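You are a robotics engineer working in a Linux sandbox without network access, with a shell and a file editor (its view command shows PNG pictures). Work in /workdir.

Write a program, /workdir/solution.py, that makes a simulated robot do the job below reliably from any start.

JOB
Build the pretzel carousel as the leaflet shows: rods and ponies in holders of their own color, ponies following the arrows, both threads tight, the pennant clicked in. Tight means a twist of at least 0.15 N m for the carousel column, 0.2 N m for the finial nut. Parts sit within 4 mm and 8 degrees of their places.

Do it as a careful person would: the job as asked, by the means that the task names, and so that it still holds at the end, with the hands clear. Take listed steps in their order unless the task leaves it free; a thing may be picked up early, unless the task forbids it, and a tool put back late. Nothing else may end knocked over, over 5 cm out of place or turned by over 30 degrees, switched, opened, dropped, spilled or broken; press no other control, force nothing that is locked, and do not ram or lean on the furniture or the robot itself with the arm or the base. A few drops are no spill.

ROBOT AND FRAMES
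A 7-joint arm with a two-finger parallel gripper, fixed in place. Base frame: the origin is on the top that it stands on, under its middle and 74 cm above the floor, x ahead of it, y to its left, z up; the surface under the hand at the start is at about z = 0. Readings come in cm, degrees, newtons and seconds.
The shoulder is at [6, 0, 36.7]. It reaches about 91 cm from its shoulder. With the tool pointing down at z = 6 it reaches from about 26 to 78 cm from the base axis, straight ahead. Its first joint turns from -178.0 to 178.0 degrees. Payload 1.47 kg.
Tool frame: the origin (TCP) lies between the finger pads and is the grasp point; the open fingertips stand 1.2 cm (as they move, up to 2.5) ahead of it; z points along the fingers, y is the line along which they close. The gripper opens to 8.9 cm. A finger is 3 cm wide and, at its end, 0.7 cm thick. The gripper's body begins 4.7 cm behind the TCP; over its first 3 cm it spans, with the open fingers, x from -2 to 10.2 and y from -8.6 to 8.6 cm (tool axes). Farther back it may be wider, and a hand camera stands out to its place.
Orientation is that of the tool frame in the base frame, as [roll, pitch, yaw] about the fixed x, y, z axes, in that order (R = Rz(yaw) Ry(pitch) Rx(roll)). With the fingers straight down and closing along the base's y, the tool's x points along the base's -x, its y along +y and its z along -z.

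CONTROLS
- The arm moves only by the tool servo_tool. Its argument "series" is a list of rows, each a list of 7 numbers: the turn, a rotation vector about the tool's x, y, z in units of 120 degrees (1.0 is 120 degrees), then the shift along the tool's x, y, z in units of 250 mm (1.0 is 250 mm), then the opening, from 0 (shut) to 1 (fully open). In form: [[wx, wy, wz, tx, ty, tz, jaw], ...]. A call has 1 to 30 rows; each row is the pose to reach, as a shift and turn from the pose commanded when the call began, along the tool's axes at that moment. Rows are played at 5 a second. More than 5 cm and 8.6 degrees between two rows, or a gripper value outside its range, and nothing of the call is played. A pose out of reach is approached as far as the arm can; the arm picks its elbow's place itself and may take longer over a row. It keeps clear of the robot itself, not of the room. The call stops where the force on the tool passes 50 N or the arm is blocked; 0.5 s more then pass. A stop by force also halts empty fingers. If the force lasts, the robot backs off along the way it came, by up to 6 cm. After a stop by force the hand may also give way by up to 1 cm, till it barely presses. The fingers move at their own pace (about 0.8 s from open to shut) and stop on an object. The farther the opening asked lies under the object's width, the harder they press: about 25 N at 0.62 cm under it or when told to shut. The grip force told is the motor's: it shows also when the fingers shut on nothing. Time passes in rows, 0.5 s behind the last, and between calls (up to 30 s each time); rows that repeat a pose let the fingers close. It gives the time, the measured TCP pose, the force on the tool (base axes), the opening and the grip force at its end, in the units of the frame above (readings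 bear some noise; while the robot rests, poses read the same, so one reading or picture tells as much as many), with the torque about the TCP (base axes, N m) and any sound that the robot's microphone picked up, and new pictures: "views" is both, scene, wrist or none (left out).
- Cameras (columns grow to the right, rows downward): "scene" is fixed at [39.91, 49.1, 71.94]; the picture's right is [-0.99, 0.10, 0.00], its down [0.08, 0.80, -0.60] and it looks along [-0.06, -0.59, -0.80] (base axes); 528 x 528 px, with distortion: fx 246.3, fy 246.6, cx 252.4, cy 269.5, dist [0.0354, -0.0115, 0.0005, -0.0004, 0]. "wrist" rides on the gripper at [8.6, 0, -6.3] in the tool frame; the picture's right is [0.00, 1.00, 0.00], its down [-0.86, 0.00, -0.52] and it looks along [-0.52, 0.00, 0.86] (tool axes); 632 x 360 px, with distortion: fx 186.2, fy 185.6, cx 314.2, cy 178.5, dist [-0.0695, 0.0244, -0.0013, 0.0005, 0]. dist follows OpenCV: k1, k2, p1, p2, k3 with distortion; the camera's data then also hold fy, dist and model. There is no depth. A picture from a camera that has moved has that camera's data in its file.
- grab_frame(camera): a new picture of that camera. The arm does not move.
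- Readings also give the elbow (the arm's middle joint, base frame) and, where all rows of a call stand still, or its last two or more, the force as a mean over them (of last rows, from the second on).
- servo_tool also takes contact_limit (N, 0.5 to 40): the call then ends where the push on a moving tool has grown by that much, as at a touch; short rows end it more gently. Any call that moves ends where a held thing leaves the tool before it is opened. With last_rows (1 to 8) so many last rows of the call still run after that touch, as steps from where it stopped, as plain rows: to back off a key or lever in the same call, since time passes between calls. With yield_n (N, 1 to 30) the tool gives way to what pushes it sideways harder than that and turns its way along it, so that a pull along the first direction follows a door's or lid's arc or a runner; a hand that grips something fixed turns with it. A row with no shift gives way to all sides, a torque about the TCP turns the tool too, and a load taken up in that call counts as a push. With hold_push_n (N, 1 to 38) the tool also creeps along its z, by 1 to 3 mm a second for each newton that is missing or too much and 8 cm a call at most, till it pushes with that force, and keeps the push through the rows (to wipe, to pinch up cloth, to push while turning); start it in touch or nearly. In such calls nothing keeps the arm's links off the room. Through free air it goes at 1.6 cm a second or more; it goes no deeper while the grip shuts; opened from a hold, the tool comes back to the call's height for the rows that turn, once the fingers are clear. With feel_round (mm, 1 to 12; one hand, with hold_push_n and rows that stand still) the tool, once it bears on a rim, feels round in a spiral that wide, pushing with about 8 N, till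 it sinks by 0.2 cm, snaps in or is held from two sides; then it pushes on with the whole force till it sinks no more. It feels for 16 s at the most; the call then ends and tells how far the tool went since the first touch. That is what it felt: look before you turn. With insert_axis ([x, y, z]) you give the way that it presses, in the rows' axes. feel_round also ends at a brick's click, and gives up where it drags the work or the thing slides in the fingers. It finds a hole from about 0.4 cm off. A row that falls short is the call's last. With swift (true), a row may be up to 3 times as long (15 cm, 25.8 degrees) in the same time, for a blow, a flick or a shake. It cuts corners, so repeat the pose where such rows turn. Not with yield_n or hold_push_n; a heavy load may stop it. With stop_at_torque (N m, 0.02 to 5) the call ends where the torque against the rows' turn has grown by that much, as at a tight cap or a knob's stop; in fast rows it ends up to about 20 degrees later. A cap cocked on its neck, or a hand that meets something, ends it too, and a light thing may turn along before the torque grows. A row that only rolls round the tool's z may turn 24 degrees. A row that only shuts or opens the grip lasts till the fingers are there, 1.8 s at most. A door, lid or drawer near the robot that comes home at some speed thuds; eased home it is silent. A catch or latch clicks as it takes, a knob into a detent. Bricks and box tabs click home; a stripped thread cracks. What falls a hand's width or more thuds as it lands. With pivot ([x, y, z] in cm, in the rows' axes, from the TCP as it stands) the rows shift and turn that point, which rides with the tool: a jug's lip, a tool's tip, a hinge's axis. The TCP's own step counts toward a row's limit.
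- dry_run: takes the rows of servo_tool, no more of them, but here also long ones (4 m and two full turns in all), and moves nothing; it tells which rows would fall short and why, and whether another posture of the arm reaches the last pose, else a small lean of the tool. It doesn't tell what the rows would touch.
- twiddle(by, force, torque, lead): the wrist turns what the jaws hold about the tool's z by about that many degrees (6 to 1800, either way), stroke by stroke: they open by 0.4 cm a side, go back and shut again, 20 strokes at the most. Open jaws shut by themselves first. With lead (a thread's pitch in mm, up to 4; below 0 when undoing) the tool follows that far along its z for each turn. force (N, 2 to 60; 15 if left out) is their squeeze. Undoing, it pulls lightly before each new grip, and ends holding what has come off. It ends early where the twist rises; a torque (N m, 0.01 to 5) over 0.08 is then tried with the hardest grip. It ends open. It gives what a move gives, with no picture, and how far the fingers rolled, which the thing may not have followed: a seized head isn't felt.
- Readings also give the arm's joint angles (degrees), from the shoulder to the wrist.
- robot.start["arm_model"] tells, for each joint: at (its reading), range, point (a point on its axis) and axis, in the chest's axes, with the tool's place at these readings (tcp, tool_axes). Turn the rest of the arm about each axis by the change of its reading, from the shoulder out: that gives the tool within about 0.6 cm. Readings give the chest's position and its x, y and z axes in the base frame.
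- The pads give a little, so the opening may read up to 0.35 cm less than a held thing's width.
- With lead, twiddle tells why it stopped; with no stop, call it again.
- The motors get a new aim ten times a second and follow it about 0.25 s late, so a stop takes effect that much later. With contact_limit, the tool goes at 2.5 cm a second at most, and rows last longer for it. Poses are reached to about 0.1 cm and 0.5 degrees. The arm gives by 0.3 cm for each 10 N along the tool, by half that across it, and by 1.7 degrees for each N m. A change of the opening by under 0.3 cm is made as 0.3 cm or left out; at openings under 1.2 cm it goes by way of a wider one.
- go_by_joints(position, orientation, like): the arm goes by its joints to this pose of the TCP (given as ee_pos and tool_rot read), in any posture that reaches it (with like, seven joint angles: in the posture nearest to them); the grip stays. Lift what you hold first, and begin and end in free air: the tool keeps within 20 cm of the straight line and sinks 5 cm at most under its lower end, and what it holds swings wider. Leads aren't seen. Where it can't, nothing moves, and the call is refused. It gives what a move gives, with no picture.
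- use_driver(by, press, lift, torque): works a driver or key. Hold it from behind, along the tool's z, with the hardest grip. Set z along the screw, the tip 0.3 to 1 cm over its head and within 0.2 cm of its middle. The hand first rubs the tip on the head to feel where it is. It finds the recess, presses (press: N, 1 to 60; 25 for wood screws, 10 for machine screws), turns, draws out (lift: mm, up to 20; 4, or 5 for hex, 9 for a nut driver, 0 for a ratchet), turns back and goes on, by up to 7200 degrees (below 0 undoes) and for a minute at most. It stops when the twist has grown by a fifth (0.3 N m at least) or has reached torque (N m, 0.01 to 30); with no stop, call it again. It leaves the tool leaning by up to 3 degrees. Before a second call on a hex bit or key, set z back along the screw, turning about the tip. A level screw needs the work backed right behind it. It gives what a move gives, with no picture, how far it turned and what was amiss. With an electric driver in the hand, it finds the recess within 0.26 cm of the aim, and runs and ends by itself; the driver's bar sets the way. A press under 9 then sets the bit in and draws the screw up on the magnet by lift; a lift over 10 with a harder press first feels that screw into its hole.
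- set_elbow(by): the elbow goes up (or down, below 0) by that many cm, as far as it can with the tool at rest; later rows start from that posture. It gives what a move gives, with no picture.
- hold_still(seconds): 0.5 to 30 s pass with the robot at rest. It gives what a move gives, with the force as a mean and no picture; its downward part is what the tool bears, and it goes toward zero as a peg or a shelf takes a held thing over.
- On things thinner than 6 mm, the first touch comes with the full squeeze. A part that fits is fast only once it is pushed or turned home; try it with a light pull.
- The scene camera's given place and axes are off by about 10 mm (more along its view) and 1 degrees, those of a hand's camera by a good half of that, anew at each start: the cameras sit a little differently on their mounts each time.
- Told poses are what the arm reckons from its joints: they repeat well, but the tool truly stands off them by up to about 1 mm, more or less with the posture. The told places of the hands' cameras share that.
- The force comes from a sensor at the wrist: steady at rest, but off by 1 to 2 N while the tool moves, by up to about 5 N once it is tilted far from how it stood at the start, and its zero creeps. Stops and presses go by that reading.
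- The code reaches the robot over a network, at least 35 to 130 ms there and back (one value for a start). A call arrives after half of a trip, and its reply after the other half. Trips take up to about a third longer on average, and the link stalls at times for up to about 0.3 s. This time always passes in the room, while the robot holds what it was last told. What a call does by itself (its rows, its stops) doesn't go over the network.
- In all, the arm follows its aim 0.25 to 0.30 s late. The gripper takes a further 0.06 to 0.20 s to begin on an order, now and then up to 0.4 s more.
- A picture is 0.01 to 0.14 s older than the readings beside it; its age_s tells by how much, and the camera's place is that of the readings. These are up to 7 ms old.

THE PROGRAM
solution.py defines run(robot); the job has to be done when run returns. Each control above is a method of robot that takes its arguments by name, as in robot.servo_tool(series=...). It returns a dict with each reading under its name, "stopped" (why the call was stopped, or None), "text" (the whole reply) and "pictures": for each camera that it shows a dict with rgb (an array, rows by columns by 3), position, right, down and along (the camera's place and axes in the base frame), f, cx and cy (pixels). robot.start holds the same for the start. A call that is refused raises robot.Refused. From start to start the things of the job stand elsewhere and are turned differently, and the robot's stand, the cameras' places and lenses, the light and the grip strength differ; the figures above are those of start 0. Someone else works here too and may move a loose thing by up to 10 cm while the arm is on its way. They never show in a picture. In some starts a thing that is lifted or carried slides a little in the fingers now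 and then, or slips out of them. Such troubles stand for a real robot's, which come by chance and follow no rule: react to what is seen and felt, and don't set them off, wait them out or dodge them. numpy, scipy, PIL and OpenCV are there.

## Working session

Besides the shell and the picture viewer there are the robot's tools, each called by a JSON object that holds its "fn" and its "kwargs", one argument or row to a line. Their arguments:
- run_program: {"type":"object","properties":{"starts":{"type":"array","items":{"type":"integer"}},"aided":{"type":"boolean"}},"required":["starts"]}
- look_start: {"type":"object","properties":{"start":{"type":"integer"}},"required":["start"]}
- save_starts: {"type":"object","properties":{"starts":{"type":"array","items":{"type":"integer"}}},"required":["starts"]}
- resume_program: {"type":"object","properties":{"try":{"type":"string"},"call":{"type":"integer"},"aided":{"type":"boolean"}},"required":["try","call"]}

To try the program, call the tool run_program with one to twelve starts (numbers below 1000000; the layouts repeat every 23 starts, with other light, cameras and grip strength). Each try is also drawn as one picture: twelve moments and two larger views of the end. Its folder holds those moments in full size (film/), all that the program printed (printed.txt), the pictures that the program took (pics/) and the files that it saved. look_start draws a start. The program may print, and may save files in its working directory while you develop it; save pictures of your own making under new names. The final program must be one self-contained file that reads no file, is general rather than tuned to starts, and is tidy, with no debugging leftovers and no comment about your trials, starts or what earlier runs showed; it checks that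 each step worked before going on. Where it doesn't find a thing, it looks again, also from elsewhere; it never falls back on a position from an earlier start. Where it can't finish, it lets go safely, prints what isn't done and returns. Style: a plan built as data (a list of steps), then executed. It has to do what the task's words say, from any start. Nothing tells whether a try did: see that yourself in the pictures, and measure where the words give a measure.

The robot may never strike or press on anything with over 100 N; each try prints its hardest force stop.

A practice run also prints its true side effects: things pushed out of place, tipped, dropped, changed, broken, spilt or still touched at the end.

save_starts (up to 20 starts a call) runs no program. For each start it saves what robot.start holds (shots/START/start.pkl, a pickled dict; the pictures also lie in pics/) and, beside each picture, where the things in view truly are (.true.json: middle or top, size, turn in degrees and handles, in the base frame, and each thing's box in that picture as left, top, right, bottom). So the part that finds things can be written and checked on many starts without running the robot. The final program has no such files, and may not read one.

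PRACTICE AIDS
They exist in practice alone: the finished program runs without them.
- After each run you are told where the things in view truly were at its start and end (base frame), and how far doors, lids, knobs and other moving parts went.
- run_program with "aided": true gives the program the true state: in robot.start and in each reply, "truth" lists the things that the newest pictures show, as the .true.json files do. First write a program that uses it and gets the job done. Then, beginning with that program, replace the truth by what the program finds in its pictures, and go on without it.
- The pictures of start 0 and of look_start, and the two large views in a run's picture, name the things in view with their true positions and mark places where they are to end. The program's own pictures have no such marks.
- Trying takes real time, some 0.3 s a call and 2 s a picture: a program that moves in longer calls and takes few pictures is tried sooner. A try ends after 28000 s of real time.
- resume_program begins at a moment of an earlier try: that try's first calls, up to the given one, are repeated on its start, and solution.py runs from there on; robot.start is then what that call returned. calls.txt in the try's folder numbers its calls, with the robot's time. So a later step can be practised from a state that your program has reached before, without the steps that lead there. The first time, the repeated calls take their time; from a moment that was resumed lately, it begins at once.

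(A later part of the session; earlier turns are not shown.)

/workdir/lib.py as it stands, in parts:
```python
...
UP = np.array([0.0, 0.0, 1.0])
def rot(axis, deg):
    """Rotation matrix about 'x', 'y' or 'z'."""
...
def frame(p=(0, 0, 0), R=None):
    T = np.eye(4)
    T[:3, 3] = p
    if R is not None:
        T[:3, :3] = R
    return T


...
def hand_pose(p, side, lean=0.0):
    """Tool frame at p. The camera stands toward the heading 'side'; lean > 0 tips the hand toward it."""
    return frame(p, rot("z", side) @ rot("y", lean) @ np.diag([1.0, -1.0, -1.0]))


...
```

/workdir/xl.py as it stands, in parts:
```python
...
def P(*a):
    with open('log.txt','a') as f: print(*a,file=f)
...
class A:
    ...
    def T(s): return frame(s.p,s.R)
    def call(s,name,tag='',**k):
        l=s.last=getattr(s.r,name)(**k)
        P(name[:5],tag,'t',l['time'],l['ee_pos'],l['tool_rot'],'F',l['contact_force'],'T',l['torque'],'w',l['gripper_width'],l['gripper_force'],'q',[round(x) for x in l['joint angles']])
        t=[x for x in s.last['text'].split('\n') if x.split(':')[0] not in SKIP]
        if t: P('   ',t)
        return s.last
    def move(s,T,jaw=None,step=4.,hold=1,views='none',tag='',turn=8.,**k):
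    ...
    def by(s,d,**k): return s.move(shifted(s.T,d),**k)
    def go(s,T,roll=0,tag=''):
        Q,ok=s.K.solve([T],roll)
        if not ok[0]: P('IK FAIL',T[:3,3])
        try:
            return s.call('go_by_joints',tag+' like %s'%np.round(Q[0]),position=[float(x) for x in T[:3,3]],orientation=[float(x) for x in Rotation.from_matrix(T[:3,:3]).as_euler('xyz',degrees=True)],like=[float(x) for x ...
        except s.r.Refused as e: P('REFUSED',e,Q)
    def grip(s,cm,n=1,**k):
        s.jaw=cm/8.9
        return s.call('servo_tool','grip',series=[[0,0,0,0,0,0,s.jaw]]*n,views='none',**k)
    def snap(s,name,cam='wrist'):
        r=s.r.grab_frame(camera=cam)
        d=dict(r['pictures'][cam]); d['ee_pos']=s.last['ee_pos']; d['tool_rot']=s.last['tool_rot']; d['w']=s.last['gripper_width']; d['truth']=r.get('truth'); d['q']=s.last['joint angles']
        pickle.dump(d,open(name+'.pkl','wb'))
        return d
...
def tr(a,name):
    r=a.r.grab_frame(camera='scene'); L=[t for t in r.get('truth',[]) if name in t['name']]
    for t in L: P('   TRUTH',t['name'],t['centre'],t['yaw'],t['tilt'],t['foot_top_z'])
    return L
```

View /workdir/runs/008_start21/film.png

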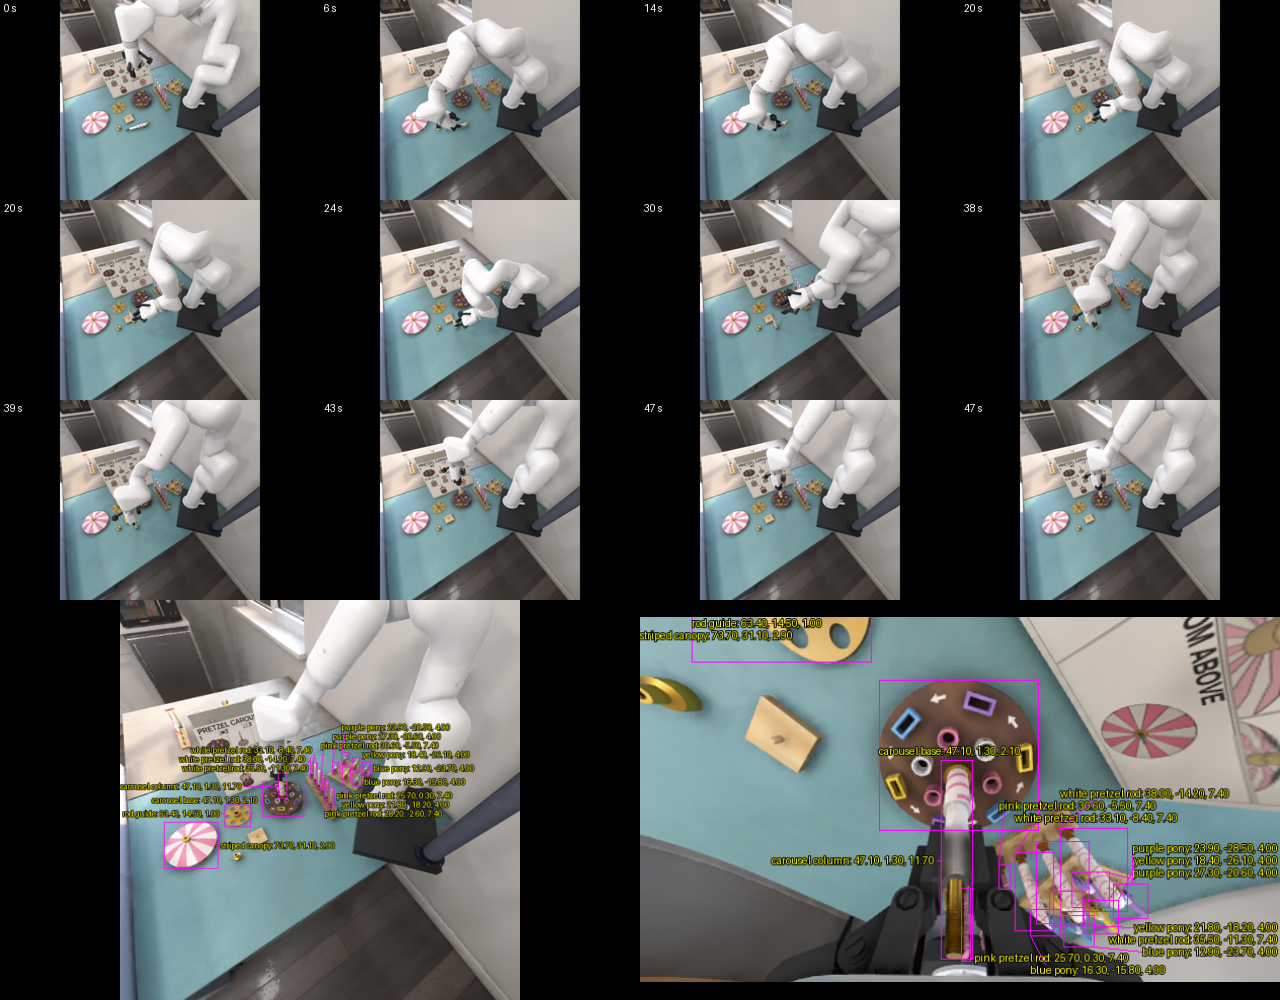

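```bash
cd /workdir && cat > solution.py <<'E'
import sys; sys.path.insert(0,'/workdir')
from xl import *
def run(robot):
    a=A(robot); a.jaw=0
    for k in range(3):
        a.call('twiddle',by=360,force=20,torque=0.22,lead=1.25); tr(a,'carousel')
        P(a.last['text'])
E
```

```text
(no output)
```

{"fn": "resume_program", "kwargs": {
  "try": "008_start21",
  "call": 38,
  "aided": true
}}

```text
start 21: the program ran to its end; ended at 130 s after 6 calls; force stops 0; side effects: none; picture: runs/009_start21/film.png
truly, at the start (base frame, cm): carousel base middle [47.1, 1.3, 2.1], turned -136.0 degrees; rod guide middle [63.4, 14.5, 1.0], turned -121.0 degrees; pink pretzel rod middle [25.7, 0.3, 7.4], turned 40.0 degrees; white pretzel rod middle [33.1, -8.4, 7.4], turned 40.0 degrees; pink pretzel rod middle [28.2, -2.6, 7.4], turned 40.0 degrees; white pretzel rod middle [35.5, -11.3, 7.4], turned 40.0 degrees; pink pretzel rod middle [30.6, -5.5, 7.4], turned 40.0 degrees; white pretzel rod middle [38.0, -14.2, 7.4], turned 40.0 degrees; blue pony middle [16.3, -15.8, 4.0], turned -113.0 degrees; yellow pony middle [21.8, -18.2, 4.0], turned -113.0 degrees; purple pony middle [27.3, -20.6, 4.0], turned -113.0 degrees; blue pony middle [12.9, -23.7, 4.0], turned -113.0 degrees; yellow pony middle [18.4, -26.1, 4.0], turned -113.0 degrees; purple pony middle [23.9, -28.5, 4.0], turned -113.0 degrees; striped canopy middle [73.7, 31.1, 2.9], turned 48.0 degrees; carousel column middle [41.9, 27.0, 1.1], turned 32.0 degrees
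truly, at the end (base frame, cm): carousel base middle [47.1, 1.3, 2.1], turned -136.0 degrees; rod guide middle [63.4, 14.5, 1.0], turned -121.0 degrees; pink pretzel rod middle [25.7, 0.3, 7.4], turned 40.0 degrees; white pretzel rod middle [33.1, -8.4, 7.4], turned 40.0 degrees; pink pretzel rod middle [28.2, -2.6, 7.4], turned 40.0 degrees; white pretzel rod middle [35.5, -11.3, 7.4], turned 40.0 degrees; pink pretzel rod middle [30.6, -5.5, 7.4], turned 40.0 degrees; white pretzel rod middle [38.0, -14.2, 7.4], turned 40.0 degrees; blue pony middle [16.3, -15.8, 4.0], turned -113.0 degrees; yellow pony middle [21.8, -18.2, 4.0], turned -113.0 degrees; purple pony middle [27.3, -20.6, 4.0], turned -113.0 degrees; blue pony middle [12.9, -23.7, 4.0], turned -113.0 degrees; yellow pony middle [18.4, -26.1, 4.0], turned -113.0 degrees; purple pony middle [23.9, -28.5, 4.0], turned -113.0 degrees; striped canopy middle [73.7, 31.1, 2.9], turned 48.0 degrees; carousel column middle [47.1, 1.3, 11.3], turned -179.0 degrees
```

```bash
cd /workdir && cat runs/009_start21/log.txt | cut -c1-460
```

```text
twidd  t 74.6 [47.14, 1.25, 16.61] [-179.8, 0.1, 0.2] F [0.2, -0.1, 0.0] T [0.02, 0.03, 0.0] w 2.47 0.0 q [11, 6, -9, 140, 2, 34, 0]
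    ['mean force: [0.27, -0.19, 0.08]', 'fingers rolled: 360.0', 'strokes: 4']
   TRUTH carousel base [47.1, 1.3, 2.1] -136.0 0 [0.0, 4.2]
   TRUTH carousel column [47.1, 1.3, 11.5] -180.0 0 [3.0, 20.1]
time: 74.6
ee_pos: [47.14, 1.25, 16.61]
tool_rot: [-179.8, 0.1, 0.2]
contact_force: [0.2, -0.1, 0.0]
mean force: [0.27, -0.19, 0.08]
torque: [0.02, 0.03, 0.0]
gripper_width: 2.47
gripper_force: 0.0
joint angles: [10.8, 5.6, -9.0, 140.5, 1.8, 34.2, 0.1]
elbow: [14.02, 0.69, 65.4]
chest position: [0.02, 0.0, 36.7]
chest axes: [[1.0, 0.0, 0.0], [0.0, 1.0, 0.0], [0.0, 0.0, 1.0]]
fingers rolled: 360.0
strokes: 4
twidd  t 102.6 [47.02, 1.24, 16.47] [-179.5, 0.1, 0.1] F [-0.1, -0.1, 0.2] T [0.03, 0.0, 0.0] w 2.47 0.0 q [6, 6, -5, 141, 2, 34, 0]
    ['mean force: [-0.01, -0.27, 0.31]', 'fingers rolled: 360.0', 'strokes: 4']
   TRUTH carousel base [47.1, 1.3, 2.1] -136.0 0 [0.0, 4.2]
   TRUTH carousel column [47.1, 1.3, 11.4] -179.0 0 [2.9, 20.0]
time: 102.6
ee_pos: [47.02, 1.24, 16.47]
tool_rot: [-179.5, 0.1, 0.1]
contact_force: [-0.1, -0.1, 0.2]
mean force: [-0.01, -0.27, 0.31]
torque: [0.03, 0.0, 0.0]
gripper_width: 2.47
gripper_force: 0.0
joint angles: [6.5, 5.5, -4.8, 140.9, 1.7, 33.7, 0.1]
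elbow: [14.0, 0.5, 65.4]
chest position: [0.02, 0.0, 36.7]
chest axes: [[1.0, 0.0, 0.0], [0.0, 1.0, 0.0], [0.0, 0.0, 1.0]]
fingers rolled: 360.0
strokes: 4
twidd  t 129.9 [47.11, 1.25, 16.3] [-179.5, 0.2, 0.1] F [-0.1, -0.5, 0.4] T [0.08, 0.0, 0.0] w 2.47 0.0 q [4, 6, -2, 141, 1, 34, 0]
    ['mean force: [-0.07, -0.47, 0.33]', 'fingers rolled: 360.0', 'strokes: 4']
   TRUTH carousel base [47.1, 1.3, 2.1] -136.0 0 [0.0, 4.2]
   TRUTH carousel column [47.1, 1.3, 11.3] -179.0 0 [2.7, 19.8]
time: 129.9
ee_pos: [47.11, 1.25, 16.3]
tool_rot: [-179.5, 0.2, 0.1]
contact_force: [-0.1, -0.5, 0.4]
mean force: [-0.07, -0.47, 0.33]
torque: [0.08, 0.0, 0.0]
gripper_width: 2.47
gripper_force: 0.0
joint angles: [4.1, 5.9, -2.5, 140.6, 1.4, 33.7, 0.4]
elbow: [14.2, 0.39, 65.29]
chest position: [0.02, 0.0, 36.7]
chest axes: [[1.0, 0.0, 0.0], [0.0, 1.0, 0.0], [0.0, 0.0, 1.0]]
fingers rolled: 360.0
strokes: 4
```

```bash
cd /workdir && cat > solution.py <<'E'
import sys; sys.path.insert(0,'/workdir')
from xl import *
def run(robot):
    a=A(robot); a.jaw=0
    for k in range(2):
        a.call('twiddle',by=720,force=20,torque=0.22,lead=1.4); tr(a,'carousel')
E
cat runs/009_start21/calls.txt | tail -8
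```

```text
37 46.0 s servo_tool
38 47.0 s hold_still
39 74.6 s twiddle
40 74.7 s grab_frame
41 102.6 s twiddle
42 102.6 s grab_frame
43 129.9 s twiddle
44 130.0 s grab_frame
```

{"fn": "resume_program", "kwargs": {
  "try": "009_start21",
  "call": 44,
  "aided": true
}}

```text
start 21: the program ran to its end; ended at 231 s after 4 calls; force stops 0; side effects: none; picture: runs/010_start21/film.png
truly, at the start (base frame, cm): carousel base middle [47.1, 1.3, 2.1], turned -136.0 degrees; rod guide middle [63.4, 14.5, 1.0], turned -121.0 degrees; pink pretzel rod middle [25.7, 0.3, 7.4], turned 40.0 degrees; white pretzel rod middle [33.1, -8.4, 7.4], turned 40.0 degrees; pink pretzel rod middle [28.2, -2.6, 7.4], turned 40.0 degrees; white pretzel rod middle [35.5, -11.3, 7.4], turned 40.0 degrees; pink pretzel rod middle [30.6, -5.5, 7.4], turned 40.0 degrees; white pretzel rod middle [38.0, -14.2, 7.4], turned 40.0 degrees; blue pony middle [16.3, -15.8, 4.0], turned -113.0 degrees; yellow pony middle [21.8, -18.2, 4.0], turned -113.0 degrees; purple pony middle [27.3, -20.6, 4.0], turned -113.0 degrees; blue pony middle [12.9, -23.7, 4.0], turned -113.0 degrees; yellow pony middle [18.4, -26.1, 4.0], turned -113.0 degrees; purple pony middle [23.9, -28.5, 4.0], turned -113.0 degrees; striped canopy middle [73.7, 31.1, 2.9], turned 48.0 degrees; carousel column middle [41.9, 27.0, 1.1], turned 32.0 degrees
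truly, at the end (base frame, cm): carousel base middle [47.1, 1.2, 2.1], turned -136.0 degrees; rod guide middle [63.4, 14.5, 1.0], turned -121.0 degrees; pink pretzel rod middle [25.7, 0.3, 7.4], turned 40.0 degrees; white pretzel rod middle [33.1, -8.4, 7.4], turned 40.0 degrees; pink pretzel rod middle [28.2, -2.6, 7.4], turned 40.0 degrees; white pretzel rod middle [35.5, -11.3, 7.4], turned 40.0 degrees; pink pretzel rod middle [30.6, -5.5, 7.4], turned 40.0 degrees; white pretzel rod middle [38.0, -14.2, 7.4], turned 40.0 degrees; blue pony middle [16.3, -15.8, 4.0], turned -113.0 degrees; yellow pony middle [21.8, -18.2, 4.0], turned -113.0 degrees; purple pony middle [27.3, -20.6, 4.0], turned -113.0 degrees; blue pony middle [12.9, -23.7, 4.0], turned -113.0 degrees; yellow pony middle [18.4, -26.1, 4.0], turned -113.0 degrees; purple pony middle [23.9, -28.5, 4.0], turned -113.0 degrees; striped canopy middle [73.7, 31.1, 2.9], turned 48.0 degrees; carousel column middle [47.1, 1.2, 11.2], turned -170.0 degrees
```

```bash
cd /workdir && cat runs/010_start21/log.txt | cut -c1-460
```

```text
twidd  t 166.3 [47.06, 1.28, 16.23] [180.0, 0.4, -15.8] F [0.1, -0.4, 0.1] T [0.06, 0.02, -0.01] w 2.47 0.1 q [4, 6, -2, 140, 1, 34, 17]
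    ['mean force: [-0.06, -0.43, 0.12]', 'fingers rolled: 376.0', 'strokes: 5', 'stopped: the twist at the wrist rose to the torque asked for']
   TRUTH carousel base [47.1, 1.3, 2.1] -136.0 0 [0.0, 4.2]
   TRUTH carousel column [47.1, 1.3, 11.2] -167.0 0 [2.6, 19.7]
twidd  t 230.7 [47.1, 1.21, 16.14] [180.0, 0.8, 8.8] F [0.0, -0.2, -0.2] T [0.04, 0.01, -0.01] w 2.47 0.0 q [1, 6, 1, 140, 0, 34, -7]
    ['mean force: [-0.04, -0.25, -0.14]', 'fingers rolled: 504.0', 'strokes: 8', 'stopped: the twist at the wrist rose to the torque asked for']
   TRUTH carousel base [47.1, 1.2, 2.1] -136.0 0 [0.0, 4.2]
   TRUTH carousel column [47.1, 1.2, 11.2] -170.0 0 [2.6, 19.7]
```

```bash
cd /workdir && cat > solution.py <<'E'
import sys; sys.path.insert(0,'/workdir')
from xl import *
def run(robot):
    a=A(robot); a.jaw=2.5/8.9
    a.move(a.T@frame(R=rot('z',-140)),turn=23)
    a.grip(0)
    a.move(a.T@frame((0,0,0.1),R=rot('z',270)),turn=20,stop_at_torque=0.08); tr(a,'carousel')
    a.grip(2.5)
    a.move(a.T@frame(R=rot('z',-200)),turn=23)
    a.grip(0)
    for k in range(22):
        a.move(a.T@frame(R=rot('z',8)),turn=4.1,hold=2); tr(a,'carousel')
E
```

```text
(no output)
```

{"fn": "resume_program", "kwargs": {
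  "try": "009_start21",
  "call": 44,
  "aided": true
}}

```text
start 21: the program ran to its end; ended at 175 s after 51 calls; force stops 0; side effects: cr column is still touched; picture: runs/011_start21/film.png
truly, at the start (base frame, cm): carousel base middle [47.1, 1.3, 2.1], turned -136.0 degrees; rod guide middle [63.4, 14.5, 1.0], turned -121.0 degrees; pink pretzel rod middle [25.7, 0.3, 7.4], turned 40.0 degrees; white pretzel rod middle [33.1, -8.4, 7.4], turned 40.0 degrees; pink pretzel rod middle [28.2, -2.6, 7.4], turned 40.0 degrees; white pretzel rod middle [35.5, -11.3, 7.4], turned 40.0 degrees; pink pretzel rod middle [30.6, -5.5, 7.4], turned 40.0 degrees; white pretzel rod middle [38.0, -14.2, 7.4], turned 40.0 degrees; blue pony middle [16.3, -15.8, 4.0], turned -113.0 degrees; yellow pony middle [21.8, -18.2, 4.0], turned -113.0 degrees; purple pony middle [27.3, -20.6, 4.0], turned -113.0 degrees; blue pony middle [12.9, -23.7, 4.0], turned -113.0 degrees; yellow pony middle [18.4, -26.1, 4.0], turned -113.0 degrees; purple pony middle [23.9, -28.5, 4.0], turned -113.0 degrees; striped canopy middle [73.7, 31.1, 2.9], turned 48.0 degrees; carousel column middle [41.9, 27.0, 1.1], turned 32.0 degrees
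truly, at the end (base frame, cm): carousel base middle [47.0, 1.2, 2.1], turned -136.0 degrees; rod guide middle [63.4, 14.5, 1.0], turned -121.0 degrees; pink pretzel rod middle [25.7, 0.3, 7.4], turned 40.0 degrees; white pretzel rod middle [33.1, -8.4, 7.4], turned 40.0 degrees; pink pretzel rod middle [28.2, -2.6, 7.4], turned 40.0 degrees; white pretzel rod middle [35.5, -11.3, 7.4], turned 40.0 degrees; pink pretzel rod middle [30.6, -5.5, 7.4], turned 40.0 degrees; white pretzel rod middle [38.0, -14.2, 7.4], turned 40.0 degrees; blue pony middle [16.3, -15.8, 4.0], turned -113.0 degrees; yellow pony middle [21.8, -18.2, 4.0], turned -113.0 degrees; purple pony middle [27.3, -20.6, 4.0], turned -113.0 degrees; blue pony middle [12.9, -23.7, 4.0], turned -113.0 degrees; yellow pony middle [18.4, -26.1, 4.0], turned -113.0 degrees; purple pony middle [23.9, -28.5, 4.0], turned -113.0 degrees; striped canopy middle [73.7, 31.1, 2.9], turned 48.0 degrees; carousel column middle [47.1, 1.2, 11.3], turned 98.0 degrees
```

```bash
cd /workdir && grep -v "mean force\|base" runs/011_start21/log.txt | cut -c1-260
```

```text
servo  t 132.2 [47.09, 1.26, 16.34] [179.8, -0.8, 140.0] F [0.1, 0.0, 0.2] T [0.01, 0.02, -0.01] w 2.47 0.1 q [-6, 6, 7, 140, 0, 34, -138]
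servo grip t 133.4 [47.09, 1.25, 16.35] [179.8, -0.8, 140.0] F [-0.1, -0.6, 0.1] T [0.02, 0.04, 0.01] w 1.61 28.1 q [-6, 6, 7, 140, 0, 34, -138]
servo  t 137.9 [47.07, 1.17, 16.41] [179.5, 0.2, -131.0] F [-1.4, 1.8, 5.0] T [-0.19, -0.11, 0.03] w 1.61 27.9 q [-80, 93, 98, 133, -86, 98, -175]
   TRUTH carousel column [47.0, 1.2, 11.3] -88.0 0 [2.8, 19.9]
servo grip t 139.4 [47.08, 1.16, 16.41] [179.6, 0.2, -131.1] F [-0.1, 0.0, 0.1] T [0.01, 0.0, 0.0] w 2.47 0.1 q [-80, 93, 98, 133, -86, 98, -175]
servo  t 141.6 [47.05, 1.2, 16.22] [-179.4, -0.6, 69.9] F [-0.1, -0.3, 0.1] T [0.05, 0.0, 0.0] w 2.47 0.1 q [-80, 89, 96, 133, -84, 94, -16]
servo grip t 142.8 [47.06, 1.2, 16.22] [-179.5, -0.6, 69.9] F [-0.1, -0.2, 0.0] T [0.02, -0.07, 0.0] w 1.61 28.4 q [-80, 89, 96, 133, -84, 94, -16]
servo  t 144.2 [47.07, 1.2, 16.22] [-179.5, -0.4, 61.8] F [-0.7, 0.0, 0.3] T [-0.01, -0.29, -0.02] w 1.61 27.9 q [-80, 88, 96, 133, -84, 93, -8]
   TRUTH carousel column [47.1, 1.2, 11.3] -96.0 0 [2.8, 19.9]
servo  t 145.6 [47.07, 1.21, 16.22] [-179.5, -0.2, 54.0] F [-0.4, 0.2, 0.0] T [-0.02, -0.21, 0.0] w 1.61 28.4 q [-80, 88, 96, 133, -84, 93, 0]
   TRUTH carousel column [47.1, 1.2, 11.3] -104.0 0 [2.8, 19.9]
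servo  t 147.1 [47.06, 1.19, 16.21] [-179.5, -0.3, 45.9] F [-0.4, -0.1, 0.5] T [-0.16, -0.13, -0.01] w 1.61 27.8 q [-80, 88, 96, 134, -84, 92, 8]
   TRUTH carousel column [47.0, 1.2, 11.3] -112.0 0 [2.8, 19.9]
servo  t 148.5 [47.06, 1.2, 16.21] [-179.5, -0.1, 38.1] F [-0.2, -0.1, 0.2] T [0.04, -0.02, 0.01] w 1.61 27.7 q [-80, 88, 96, 134, -84, 92, 15]
   TRUTH carousel column [47.0, 1.2, 11.3] -120.0 0 [2.8, 19.9]
servo  t 150.0 [47.07, 1.2, 16.21] [-179.5, 0.0, 29.7] F [-0.4, 0.2, 0.3] T [-0.04, -0.02, 0.01] w 1.61 27.7 q [-80, 87, 96, 133, -83, 92, 24]
   TRUTH carousel column [47.0, 1.2, 11.3] -128.0 0 [2.8, 19.9]
servo  t 151.4 [47.07, 1.19, 16.21] [-179.5, 0.0, 21.7] F [0.1, -1.1, 0.2] T [-0.11, -0.04, 0.02] w 1.61 27.6 q [-80, 87, 96, 134, -83, 92, 32]
   TRUTH carousel column [47.0, 1.2, 11.3] -136.0 0 [2.8, 19.9]
servo  t 152.8 [47.06, 1.21, 16.2] [-179.6, 0.0, 13.7] F [0.1, -2.9, 0.2] T [-0.01, -0.02, -0.02] w 1.61 27.5 q [-80, 86, 96, 134, -83, 91, 40]
   TRUTH carousel column [47.0, 1.2, 11.3] -144.0 0 [2.8, 19.9]
servo  t 154.3 [47.07, 1.21, 16.2] [-179.7, 0.2, 5.7] F [-0.1, -2.9, 0.1] T [-0.07, -0.09, 0.02] w 1.61 27.8 q [-80, 86, 96, 133, -83, 92, 48]
   TRUTH carousel column [47.0, 1.2, 11.3] -151.0 0 [2.8, 19.9]
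servo  t 155.7 [47.07, 1.18, 16.2] [-179.6, 0.3, -2.1] F [0.2, -1.2, 0.2] T [-0.16, -0.07, 0.02] w 1.61 27.5 q [-80, 86, 95, 133, -83, 91, 55]
   TRUTH carousel column [47.0, 1.2, 11.3] -159.0 0 [2.7, 19.9]
servo  t 157.2 [47.07, 1.19, 16.19] [-179.7, 0.3, -10.0] F [0.0, -2.7, 0.2] T [-0.22, -0.09, 0.01] w 1.61 27.5 q [-80, 86, 95, 133, -83, 91, 63]
   TRUTH carousel column [47.0, 1.2, 11.3] -167.0 0 [2.7, 19.8]
servo  t 158.6 [47.07, 1.19, 16.19] [-179.7, 0.3, -18.2] F [0.1, -3.6, 0.3] T [-0.03, -0.04, 0.02] w 1.61 27.8 q [-80, 85, 95, 134, -82, 90, 71]
   TRUTH carousel column [47.0, 1.2, 11.3] -175.0 0 [2.7, 19.8]
servo  t 160.1 [47.07, 1.17, 16.19] [-179.7, 0.5, -25.9] F [0.2, -1.6, 0.1] T [-0.15, -0.01, -0.01] w 1.61 28.4 q [-80, 85, 95, 133, -82, 90, 79]
   TRUTH carousel column [47.0, 1.2, 11.3] 177.0 0 [2.7, 19.8]
servo  t 161.5 [47.07, 1.18, 16.18] [-179.8, 0.5, -34.2] F [0.6, -3.4, 0.4] T [0.07, 0.01, 0.02] w 1.61 28.0 q [-81, 84, 95, 134, -82, 89, 87]
   TRUTH carousel column [47.0, 1.2, 11.3] 169.0 0 [2.7, 19.8]
servo  t 162.9 [47.06, 1.17, 16.18] [-179.8, 0.6, -42.3] F [1.3, -2.9, 0.3] T [-0.12, -0.06, 0.01] w 1.61 27.4 q [-81, 84, 95, 134, -82, 89, 95]
   TRUTH carousel column [47.0, 1.2, 11.3] 161.0 0 [2.7, 19.8]
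servo  t 164.4 [47.06, 1.17, 16.18] [-179.8, 0.5, -50.0] F [1.2, -2.8, 0.0] T [0.06, -0.02, 0.01] w 1.61 27.5 q [-81, 83, 95, 134, -81, 88, 103]
   TRUTH carousel column [47.0, 1.2, 11.3] 153.0 0 [2.7, 19.8]
servo  t 165.8 [47.05, 1.17, 16.17] [-179.9, 0.5, -57.9] F [1.5, -3.1, 0.0] T [0.09, 0.0, 0.02] w 1.61 27.8 q [-81, 83, 95, 134, -82, 88, 111]
   TRUTH carousel column [47.0, 1.2, 11.3] 145.0 0 [2.7, 19.8]
servo  t 167.3 [47.06, 1.18, 16.17] [179.9, 0.5, -66.1] F [0.7, -3.0, 0.2] T [0.09, -0.16, 0.01] w 1.61 27.5 q [-81, 82, 94, 134, -81, 88, 119]
   TRUTH carousel column [47.0, 1.2, 11.3] 137.0 0 [2.7, 19.8]
servo  t 168.7 [47.04, 1.17, 16.17] [179.9, 0.5, -73.9] F [0.8, -3.3, -0.1] T [0.06, -0.04, 0.01] w 1.61 27.9 q [-81, 82, 94, 134, -81, 88, 127]
   TRUTH carousel column [47.0, 1.2, 11.3] 129.0 0 [2.7, 19.8]
servo  t 170.2 [47.03, 1.17, 16.17] [-180.0, 0.5, -82.1] F [1.4, -2.9, -0.1] T [0.08, -0.04, 0.03] w 1.61 27.8 q [-81, 82, 94, 134, -81, 87, 135]
   TRUTH carousel column [47.0, 1.2, 11.3] 121.0 0 [2.7, 19.8]
servo  t 171.6 [47.05, 1.18, 16.17] [179.8, 0.4, -89.9] F [-1.2, -3.9, 0.0] T [0.06, -0.05, 0.02] w 1.61 28.3 q [-81, 82, 94, 134, -81, 87, 143]
   TRUTH carousel column [47.0, 1.2, 11.3] 114.0 0 [2.7, 19.8]
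servo  t 173.1 [47.05, 1.18, 16.17] [179.8, 0.4, -97.9] F [-1.0, -4.3, 0.3] T [0.0, -0.01, 0.01] w 1.61 27.7 q [-81, 81, 94, 134, -80, 86, 151]
   TRUTH carousel column [47.1, 1.3, 11.3] 106.0 0 [2.7, 19.8]
servo  t 174.5 [47.06, 1.18, 16.17] [179.7, 0.3, -106.0] F [-0.7, -2.3, 0.0] T [-0.02, -0.23, -0.04] w 1.61 27.8 q [-81, 81, 94, 134, -80, 86, 159]
   TRUTH carousel column [47.1, 1.2, 11.3] 98.0 0 [2.7, 19.8]
```

```bash
cd /workdir && cat > solution.py <<'E'
import sys; sys.path.insert(0,'/workdir')
from xl import *
def run(robot):
    a=A(robot); a.jaw=2.5/8.9
    a.move(a.T@frame(R=rot('z',-85)),turn=23)
    a.grip(0)
    a.move(a.T@frame((0,0,0.07),R=rot('z',170)),turn=20,stop_at_torque=0.08); tr(a,'column')
    a.grip(2.5)
    a.move(a.T@frame(R=rot('z',-170)),turn=23)
    a.grip(0)
    a.move(a.T@frame((0,0,0.05),R=rot('z',130)),turn=20,stop_at_torque=0.08); tr(a,'column')
    a.grip(2.5)
    a.move(a.T@frame(R=rot('z',-110)),turn=23)
    a.grip(0)
    for k in range(20):
        a.move(a.T@frame(R=rot('z',5)),turn=2.6,hold=2); tr(a,'carousel')
E
```

```text
(no output)
```

{"fn": "resume_program", "kwargs": {
  "try": "009_start21",
  "call": 44,
  "aided": true
}}

```text
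start 21: the program ran to its end; ended at 175 s after 52 calls; force stops 0; side effects: cr column is still touched; picture: runs/012_start21/film.png
truly, at the start (base frame, cm): carousel base middle [47.1, 1.3, 2.1], turned -136.0 degrees; rod guide middle [63.4, 14.5, 1.0], turned -121.0 degrees; pink pretzel rod middle [25.7, 0.3, 7.4], turned 40.0 degrees; white pretzel rod middle [33.1, -8.4, 7.4], turned 40.0 degrees; pink pretzel rod middle [28.2, -2.6, 7.4], turned 40.0 degrees; white pretzel rod middle [35.5, -11.3, 7.4], turned 40.0 degrees; pink pretzel rod middle [30.6, -5.5, 7.4], turned 40.0 degrees; white pretzel rod middle [38.0, -14.2, 7.4], turned 40.0 degrees; blue pony middle [16.3, -15.8, 4.0], turned -113.0 degrees; yellow pony middle [21.8, -18.2, 4.0], turned -113.0 degrees; purple pony middle [27.3, -20.6, 4.0], turned -113.0 degrees; blue pony middle [12.9, -23.7, 4.0], turned -113.0 degrees; yellow pony middle [18.4, -26.1, 4.0], turned -113.0 degrees; purple pony middle [23.9, -28.5, 4.0], turned -113.0 degrees; striped canopy middle [73.7, 31.1, 2.9], turned 48.0 degrees; carousel column middle [41.9, 27.0, 1.1], turned 32.0 degrees
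truly, at the end (base frame, cm): carousel base middle [47.1, 1.3, 2.1], turned -136.0 degrees; rod guide middle [63.4, 14.5, 1.0], turned -121.0 degrees; pink pretzel rod middle [25.7, 0.3, 7.4], turned 40.0 degrees; white pretzel rod middle [33.1, -8.4, 7.4], turned 40.0 degrees; pink pretzel rod middle [28.2, -2.6, 7.4], turned 40.0 degrees; white pretzel rod middle [35.5, -11.3, 7.4], turned 40.0 degrees; pink pretzel rod middle [30.6, -5.5, 7.4], turned 40.0 degrees; white pretzel rod middle [38.0, -14.2, 7.4], turned 40.0 degrees; blue pony middle [16.3, -15.8, 4.0], turned -113.0 degrees; yellow pony middle [21.8, -18.2, 4.0], turned -113.0 degrees; purple pony middle [27.3, -20.6, 4.0], turned -113.0 degrees; blue pony middle [12.9, -23.7, 4.0], turned -113.0 degrees; yellow pony middle [18.4, -26.1, 4.0], turned -113.0 degrees; purple pony middle [23.9, -28.5, 4.0], turned -113.0 degrees; striped canopy middle [73.7, 31.1, 2.9], turned 48.0 degrees; carousel column middle [47.1, 1.3, 11.2], turned -167.0 degrees
```

```bash
cd /workdir && grep -v "mean force" runs/012_start21/log.txt | cut -c1-200 | awk '/base/{printf "%s ", $7; next} {print}'
```

```text
servo  t 131.6 [47.08, 1.3, 16.32] [-179.5, -0.5, 84.9] F [0.1, -0.2, -0.1] T [0.03, 0.03, 0.0] w 2.47 0.1 q [-2, 6, 3, 140, 0, 34, -84]
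servo grip t 132.8 [47.08, 1.28, 16.38] [-179.6, -0.5, 84.9] F [-0.5, -0.2, 0.4] T [0.01, -0.01, 0.02] w 1.61 27.5 q [-2, 6, 3, 140, 0, 34, -84]
servo  t 135.4 [47.06, 1.18, 16.31] [179.9, 0.7, -85.6] F [0.7, -3.2, 0.1] T [0.02, 0.0, 0.03] w 1.61 28.4 q [9, 6, -8, 141, 3, 34, 85]
   TRUTH carousel column [47.1, 1.3, 11.2] 11.0 0 [2.7, 19.8]
servo grip t 136.4 [47.09, 1.25, 16.34] [179.9, 0.7, -85.1] F [-0.5, -0.3, 0.1] T [0.04, -0.06, -0.01] w 2.47 0.1 q [9, 6, -8, 141, 3, 34, 85]
servo  t 138.8 [47.09, 1.25, 16.32] [-179.6, -0.7, 84.9] F [-0.4, 0.0, -0.1] T [0.01, -0.04, -0.01] w 2.47 0.0 q [-3, 6, 4, 140, 1, 34, -84]
servo grip t 140.0 [47.08, 1.25, 16.32] [-179.6, -0.7, 84.9] F [-0.7, 0.0, 0.3] T [0.0, -0.06, 0.01] w 1.61 28.1 q [-3, 6, 4, 140, 1, 34, -84]
servo  t 142.2 [47.08, 1.2, 16.26] [-179.9, 0.7, -45.0] F [-0.6, 0.0, 0.3] T [-0.03, -0.02, -0.01] w 1.61 28.2 q [6, 6, -4, 140, 2, 34, 45]
   TRUTH carousel column [47.1, 1.3, 11.2] -119.0 0 [2.6, 19.7]
servo grip t 143.2 [47.08, 1.2, 16.25] [-179.9, 0.7, -45.0] F [-0.4, 0.2, 0.4] T [-0.03, -0.05, 0.0] w 2.47 0.0 q [6, 6, -4, 140, 2, 34, 45]
servo  t 145.0 [47.11, 1.3, 16.25] [-179.5, -0.3, 65.1] F [-0.1, -0.4, 0.0] T [0.07, 0.0, -0.01] w 2.47 0.0 q [-2, 6, 3, 140, 0, 34, -64]
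servo grip t 146.2 [47.11, 1.31, 16.25] [-179.5, -0.3, 65.1] F [-0.1, -0.3, 0.2] T [0.05, 0.0, 0.02] w 1.61 28.3 q [-2, 6, 3, 140, 0, 34, -64]
servo  t 147.6 [47.11, 1.3, 16.25] [-179.5, -0.4, 60.0] F [-0.3, 0.6, 0.4] T [-0.02, -0.03, 0.0] w 1.61 27.7 q [-1, 6, 3, 141, 0, 34, -59]
-136.0    TRUTH carousel column [47.1, 1.3, 11.2] -124.0 0 [2.6, 19.7]
servo  t 149.1 [47.11, 1.29, 16.25] [-179.6, -0.4, 55.0] F [-0.1, -0.1, 0.3] T [0.06, -0.02, 0.0] w 1.61 27.4 q [-1, 6, 3, 141, 0, 34, -54]
-136.0    TRUTH carousel column [47.1, 1.3, 11.2] -129.0 0 [2.6, 19.7]
servo  t 150.5 [47.13, 1.3, 16.25] [-179.5, -0.1, 50.0] F [-0.3, 0.3, 0.2] T [0.0, -0.19, 0.01] w 1.61 28.1 q [-1, 6, 2, 140, 0, 34, -49]
-136.0    TRUTH carousel column [47.1, 1.3, 11.2] -134.0 0 [2.6, 19.7]
servo  t 151.9 [47.12, 1.29, 16.24] [-179.6, -0.3, 44.8] F [0.1, -0.1, 0.4] T [0.03, -0.02, 0.02] w 1.61 28.1 q [0, 6, 2, 141, 1, 33, -44]
-136.0    TRUTH carousel column [47.1, 1.3, 11.2] -139.0 0 [2.6, 19.7]
servo  t 153.4 [47.13, 1.27, 16.24] [-179.5, -0.3, 39.8] F [0.3, -0.2, 0.1] T [-0.19, -0.09, 0.0] w 1.61 27.2 q [0, 6, 2, 141, 1, 33, -39]
-136.0    TRUTH carousel column [47.1, 1.3, 11.2] -144.0 0 [2.6, 19.7]
servo  t 154.8 [47.13, 1.27, 16.24] [-179.5, -0.2, 34.7] F [0.3, 0.3, -0.1] T [-0.24, -0.07, 0.0] w 1.61 28.1 q [0, 6, 1, 141, 1, 34, -34]
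-136.0    TRUTH carousel column [47.1, 1.3, 11.2] -149.0 0 [2.6, 19.7]
servo  t 156.3 [47.14, 1.27, 16.24] [-179.5, 0.0, 29.9] F [0.7, 0.1, -0.1] T [0.04, -0.11, 0.03] w 1.61 27.8 q [1, 6, 1, 140, 1, 34, -29]
-136.0    TRUTH carousel column [47.1, 1.3, 11.2] -154.0 0 [2.6, 19.7]
servo  t 157.7 [47.15, 1.26, 16.24] [-179.4, 0.1, 25.1] F [0.2, 0.1, 0.4] T [-0.12, -0.22, 0.1] w 1.61 28.2 q [1, 6, 1, 140, 1, 34, -24]
-136.0    TRUTH carousel column [47.1, 1.3, 11.2] -158.0 0 [2.6, 19.7]
servo  t 159.2 [47.12, 1.25, 16.23] [-179.4, 0.0, 20.1] F [0.0, -0.1, 0.5] T [-0.01, -0.04, 0.09] w 1.61 27.9 q [1, 6, 0, 141, 1, 34, -19]
-136.0    TRUTH carousel column [47.1, 1.3, 11.2] -162.0 0 [2.6, 19.7]
servo  t 160.6 [47.08, 1.22, 16.22] [-179.4, 0.0, 15.2] F [-1.3, -0.5, 0.5] T [-0.11, -0.07, 0.09] w 1.61 28.1 q [2, 6, 0, 141, 1, 34, -15]
-136.0    TRUTH carousel column [47.1, 1.3, 11.2] -162.0 0 [2.6, 19.7]
servo  t 162.1 [47.08, 1.24, 16.22] [-179.6, 0.4, 10.1] F [-0.6, 0.1, 0.3] T [-0.07, 0.0, 0.09] w 1.61 28.2 q [2, 6, 0, 140, 1, 34, -9]
-136.0    TRUTH carousel column [47.1, 1.3, 11.2] -162.0 0 [2.6, 19.7]
servo  t 163.5 [47.04, 1.23, 16.22] [-179.6, 0.5, 5.1] F [-2.6, -0.2, 1.1] T [-0.03, 0.02, 0.13] w 1.61 28.3 q [2, 6, -1, 140, 1, 34, -4]
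-136.0    TRUTH carousel column [47.1, 1.3, 11.2] -163.0 0 [2.6, 19.7]
servo  t 164.9 [47.07, 1.23, 16.22] [-179.5, 0.6, 0.0] F [-2.7, -0.3, 1.2] T [-0.08, -0.02, 0.14] w 1.61 27.9 q [3, 6, -1, 140, 1, 34, 1]
-136.0    TRUTH carousel column [47.1, 1.3, 11.2] -166.0 0 [2.6, 19.7]
servo  t 166.4 [47.05, 1.24, 16.22] [-179.8, 0.6, -4.9] F [-3.0, -0.1, 1.3] T [-0.03, -0.01, 0.12] w 1.61 27.7 q [3, 6, -2, 140, 1, 34, 6]
-136.0    TRUTH carousel column [47.1, 1.3, 11.2] -166.0 0 [2.6, 19.7]
servo  t 167.8 [47.06, 1.25, 16.22] [-179.8, 0.5, -10.2] F [-2.7, -0.9, 1.0] T [-0.04, 0.02, 0.11] w 1.61 28.0 q [4, 6, -2, 140, 1, 34, 11]
-136.0    TRUTH carousel column [47.1, 1.3, 11.2] -166.0 0 [2.6, 19.7]
servo  t 169.3 [47.1, 1.24, 16.22] [-179.8, 0.5, -14.8] F [0.3, -0.5, 0.0] T [-0.05, -0.03, 0.15] w 1.61 27.7 q [4, 6, -2, 140, 1, 34, 16]
-136.0    TRUTH carousel column [47.1, 1.3, 11.2] -166.0 0 [2.6, 19.7]
servo  t 170.7 [47.1, 1.22, 16.21] [-179.7, 0.6, -19.8] F [-0.2, -0.1, 0.1] T [-0.03, -0.05, 0.13] w 1.61 27.7 q [4, 6, -2, 140, 1, 34, 20]
-136.0    TRUTH carousel column [47.1, 1.3, 11.2] -167.0 0 [2.6, 19.7]
servo  t 172.2 [47.05, 1.25, 16.21] [-179.8, 0.6, -25.0] F [-1.3, 0.5, 0.2] T [0.05, 0.03, 0.09] w 1.61 27.5 q [4, 6, -3, 140, 1, 34, 26]
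-136.0    TRUTH carousel column [47.1, 1.3, 11.2] -167.0 0 [2.6, 19.7]
servo  t 173.6 [47.07, 1.25, 16.21] [-179.9, 0.7, -29.6] F [-0.8, -0.2, -0.2] T [0.01, 0.04, 0.09] w 1.61 27.8 q [5, 6, -3, 140, 1, 34, 30]
-136.0    TRUTH carousel column [47.1, 1.3, 11.2] -167.0 0 [2.6, 19.7]
servo  t 175.1 [47.09, 1.24, 16.21] [180.0, 0.6, -34.8] F [-0.2, -0.9, 0.1] T [0.03, -0.04, 0.17] w 1.61 27.8 q [5, 6, -4, 140, 1, 34, 35]
-136.0    TRUTH carousel column [47.1, 1.3, 11.2] -167.0 0 [2.6, 19.7]
```

```bash
cd /workdir && cat > solution.py <<'E'
import sys; sys.path.insert(0,'/workdir')
from xl import *
def run(robot):
    a=A(robot); a.jaw=0
    a.grip(4.5); a.by((0,0,10))
    c=np.array([47.08,1.24,0])
    def G(side): return hand_pose(c+UP*8.3,side,35)@frame((0,0,-0.8))
    a.go(G(20)@frame((0,0,-9))@frame((2,0,0)))
    a.move(G(20),step=2,contact_limit=4)
    a.grip(0); a.snap('a'); a.snap('b','scene')
    for k in range(1,16):
        a.move(G(20-3*k),turn=1.6,hold=2); tr(a,'carousel')
E
tail -2 runs/012_start21/calls.txt
```

```text
95 175.1 s servo_tool
96 175.1 s grab_frame
```

{"fn": "resume_program", "kwargs": {
  "try": "012_start21",
  "call": 96,
  "aided": true
}}

```text
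start 21: the program ran to its end; ended at 209 s after 37 calls; force stops 0; side effects: cr column is still touched; picture: runs/013_start21/film.png
truly, at the start (base frame, cm): carousel base middle [47.1, 1.3, 2.1], turned -136.0 degrees; rod guide middle [63.4, 14.5, 1.0], turned -121.0 degrees; pink pretzel rod middle [25.7, 0.3, 7.4], turned 40.0 degrees; white pretzel rod middle [33.1, -8.4, 7.4], turned 40.0 degrees; pink pretzel rod middle [28.2, -2.6, 7.4], turned 40.0 degrees; white pretzel rod middle [35.5, -11.3, 7.4], turned 40.0 degrees; pink pretzel rod middle [30.6, -5.5, 7.4], turned 40.0 degrees; white pretzel rod middle [38.0, -14.2, 7.4], turned 40.0 degrees; blue pony middle [16.3, -15.8, 4.0], turned -113.0 degrees; yellow pony middle [21.8, -18.2, 4.0], turned -113.0 degrees; purple pony middle [27.3, -20.6, 4.0], turned -113.0 degrees; blue pony middle [12.9, -23.7, 4.0], turned -113.0 degrees; yellow pony middle [18.4, -26.1, 4.0], turned -113.0 degrees; purple pony middle [23.9, -28.5, 4.0], turned -113.0 degrees; striped canopy middle [73.7, 31.1, 2.9], turned 48.0 degrees; carousel column middle [41.9, 27.0, 1.1], turned 32.0 degrees
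truly, at the end (base frame, cm): carousel base middle [47.1, 1.2, 2.1], turned -139.0 degrees; rod guide middle [63.4, 14.5, 1.0], turned -121.0 degrees; pink pretzel rod middle [25.7, 0.3, 7.4], turned 40.0 degrees; white pretzel rod middle [33.1, -8.4, 7.4], turned 40.0 degrees; pink pretzel rod middle [28.2, -2.6, 7.4], turned 40.0 degrees; white pretzel rod middle [35.5, -11.3, 7.4], turned 40.0 degrees; pink pretzel rod middle [30.6, -5.5, 7.4], turned 40.0 degrees; white pretzel rod middle [38.0, -14.2, 7.4], turned 40.0 degrees; blue pony middle [16.3, -15.8, 4.0], turned -113.0 degrees; yellow pony middle [21.8, -18.2, 4.0], turned -113.0 degrees; purple pony middle [27.3, -20.6, 4.0], turned -113.0 degrees; blue pony middle [12.9, -23.7, 4.0], turned -113.0 degrees; yellow pony middle [18.4, -26.1, 4.0], turned -113.0 degrees; purple pony middle [23.9, -28.5, 4.0], turned -113.0 degrees; striped canopy middle [73.7, 31.1, 2.9], turned 48.0 degrees; carousel column middle [47.1, 1.2, 11.2], turned 177.0 degrees
```

```bash
cd /workdir && grep -v "mean force" runs/013_start21/log.txt | cut -c1-200 | awk '/base/{printf "%s ", $7; next} {print}'
```

```text
servo grip t 176.5 [47.1, 1.23, 16.2] [-179.8, 0.9, -35.0] F [-0.1, -0.2, 0.4] T [0.04, -0.01, -0.01] w 4.49 0.1 q [5, 6, -3, 140, 2, 34, 35]
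servo  t 177.9 [47.05, 1.24, 26.27] [-179.6, 0.6, -35.1] F [-0.1, -0.2, -0.1] T [0.03, -0.01, -0.02] w 4.49 0.1 q [5, -6, -3, 135, 0, 52, 36]
go_by  like [  8.  43.   0.  85.  -7.  86. -10.] t 179.7 [53.94, 3.77, 15.15] [179.9, 35.0, 19.9] F [0.0, 0.1, 0.3] T [0.0, -0.02, -0.01] w 4.49 0.1 q [8, 43, 0, 85, -7, 86, -9]
servo  t 184.2 [47.47, 1.33, 8.96] [179.9, 35.0, 19.9] F [0.0, 0.4, 0.1] T [-0.03, 0.0, 0.02] w 4.49 0.0 q [6, 38, 0, 105, -8, 71, -9]
servo grip t 185.3 [47.46, 1.38, 8.96] [-180.0, 35.0, 20.0] F [-1.0, 2.1, 0.5] T [0.0, -0.04, 0.03] w 2.16 28.5 q [6, 38, 0, 105, -8, 71, -9]
servo  t 186.8 [47.48, 1.37, 8.95] [180.0, 35.1, 17.6] F [-2.9, 0.8, 1.7] T [0.0, 0.0, 0.23] w 2.16 28.5 q [6, 39, 0, 105, -7, 71, -8]
-136.0    TRUTH carousel column [47.1, 1.3, 11.2] -170.0 0 [2.6, 19.7]
servo  t 188.5 [47.5, 1.34, 8.95] [-179.9, 35.1, 13.7] F [-2.9, 0.5, 2.2] T [0.04, -0.04, 0.24] w 2.16 28.1 q [5, 39, -1, 104, -5, 72, -6]
-136.0    TRUTH carousel column [47.1, 1.3, 11.2] -173.0 0 [2.6, 19.7]
servo  t 189.9 [47.51, 1.34, 8.95] [-179.9, 35.1, 11.3] F [-2.3, 1.2, 1.9] T [-0.01, 0.07, 0.27] w 2.21 28.0 q [5, 39, -1, 104, -4, 72, -5]
-136.0    TRUTH carousel column [47.1, 1.3, 11.2] -174.0 0 [2.6, 19.7]
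servo  t 191.6 [47.53, 1.32, 8.95] [-179.8, 35.0, 8.5] F [-3.0, 2.3, 2.2] T [-0.03, -0.01, 0.27] w 2.21 28.0 q [4, 39, -1, 104, -2, 72, -4]
-136.0    TRUTH carousel column [47.1, 1.3, 11.2] -176.0 0 [2.6, 19.7]
servo  t 193.2 [47.53, 1.29, 8.95] [179.9, 34.7, 4.4] F [-2.1, 2.2, 0.3] T [0.03, 0.0, 0.24] w 2.21 27.6 q [4, 39, -1, 104, -1, 72, -2]
-136.0    TRUTH carousel column [47.1, 1.3, 11.2] -178.0 0 [2.6, 19.7]
servo  t 194.7 [47.56, 1.25, 8.93] [-179.9, 35.0, 2.4] F [-1.7, 3.0, 0.4] T [-0.04, -0.01, 0.27] w 2.21 28.1 q [3, 39, -1, 104, 1, 72, -1]
-136.0    TRUTH carousel column [47.1, 1.3, 11.2] -178.0 0 [2.6, 19.7]
servo  t 196.3 [47.58, 1.22, 8.93] [-179.9, 35.1, -1.1] F [-0.8, 2.8, -0.1] T [0.09, -0.01, 0.12] w 2.21 28.1 q [2, 39, -2, 103, 2, 72, 1]
-136.0    TRUTH carousel column [47.1, 1.3, 11.2] -178.0 0 [2.6, 19.7]
servo  t 197.7 [47.54, 1.2, 8.94] [179.9, 35.1, -4.2] F [-0.2, 3.4, 0.2] T [0.02, -0.02, 0.19] w 2.21 28.1 q [2, 39, -2, 104, 4, 72, 2]
-136.0    TRUTH carousel column [47.1, 1.3, 11.2] -178.0 0 [2.6, 19.7]
servo  t 199.2 [47.52, 1.2, 8.97] [179.9, 35.1, -6.9] F [-1.7, 2.5, -0.1] T [0.19, 0.07, 0.21] w 2.16 27.1 q [1, 39, -2, 104, 5, 72, 3]
-136.0    TRUTH carousel column [47.1, 1.3, 11.2] -178.0 0 [2.6, 19.7]
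servo  t 200.6 [47.57, 1.15, 8.98] [-179.9, 34.8, -10.0] F [-1.6, 2.3, 0.1] T [0.0, 0.01, 0.22] w 2.21 28.2 q [1, 39, -2, 104, 7, 72, 5]
-136.0    TRUTH carousel column [47.1, 1.3, 11.2] -178.0 0 [2.6, 19.7]
servo  t 202.8 [47.53, 1.13, 8.98] [-179.9, 34.7, -13.0] F [1.8, 0.2, -3.5] T [0.0, -0.02, 0.14] w 2.21 27.9 q [0, 38, -2, 105, 8, 71, 6]
-136.0    TRUTH carousel column [47.1, 1.3, 11.2] 180.0 0 [2.6, 19.7]
servo  t 204.3 [47.47, 1.14, 8.98] [180.0, 35.2, -15.8] F [-1.0, 1.9, -2.7] T [0.02, 0.04, 0.19] w 2.21 27.7 q [0, 38, -2, 105, 10, 71, 7]
-138.0    TRUTH carousel column [47.0, 1.3, 11.2] 178.0 0 [2.6, 19.7]
servo  t 206.0 [47.55, 1.06, 8.98] [179.9, 35.1, -19.1] F [-2.1, -0.2, -0.1] T [0.02, 0.01, 0.24] w 2.21 27.4 q [-1, 38, -3, 105, 11, 71, 9]
-139.0    TRUTH carousel column [47.1, 1.2, 11.2] 177.0 0 [2.6, 19.7]
servo  t 207.4 [47.55, 1.03, 8.99] [-180.0, 34.9, -22.0] F [0.8, -0.1, 0.0] T [0.0, -0.01, 0.23] w 2.21 28.1 q [-1, 38, -3, 106, 13, 70, 10]
-139.0    TRUTH carousel column [47.1, 1.2, 11.2] 177.0 0 [2.6, 19.7]
servo  t 208.8 [47.51, 1.02, 9.0] [180.0, 34.8, -25.2] F [1.5, -2.2, 0.0] T [0.0, 0.0, 0.1] w 2.21 27.8 q [-2, 37, -3, 107, 14, 70, 11]
-139.0    TRUTH carousel column [47.1, 1.2, 11.2] 177.0 0 [2.6, 19.7]
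```

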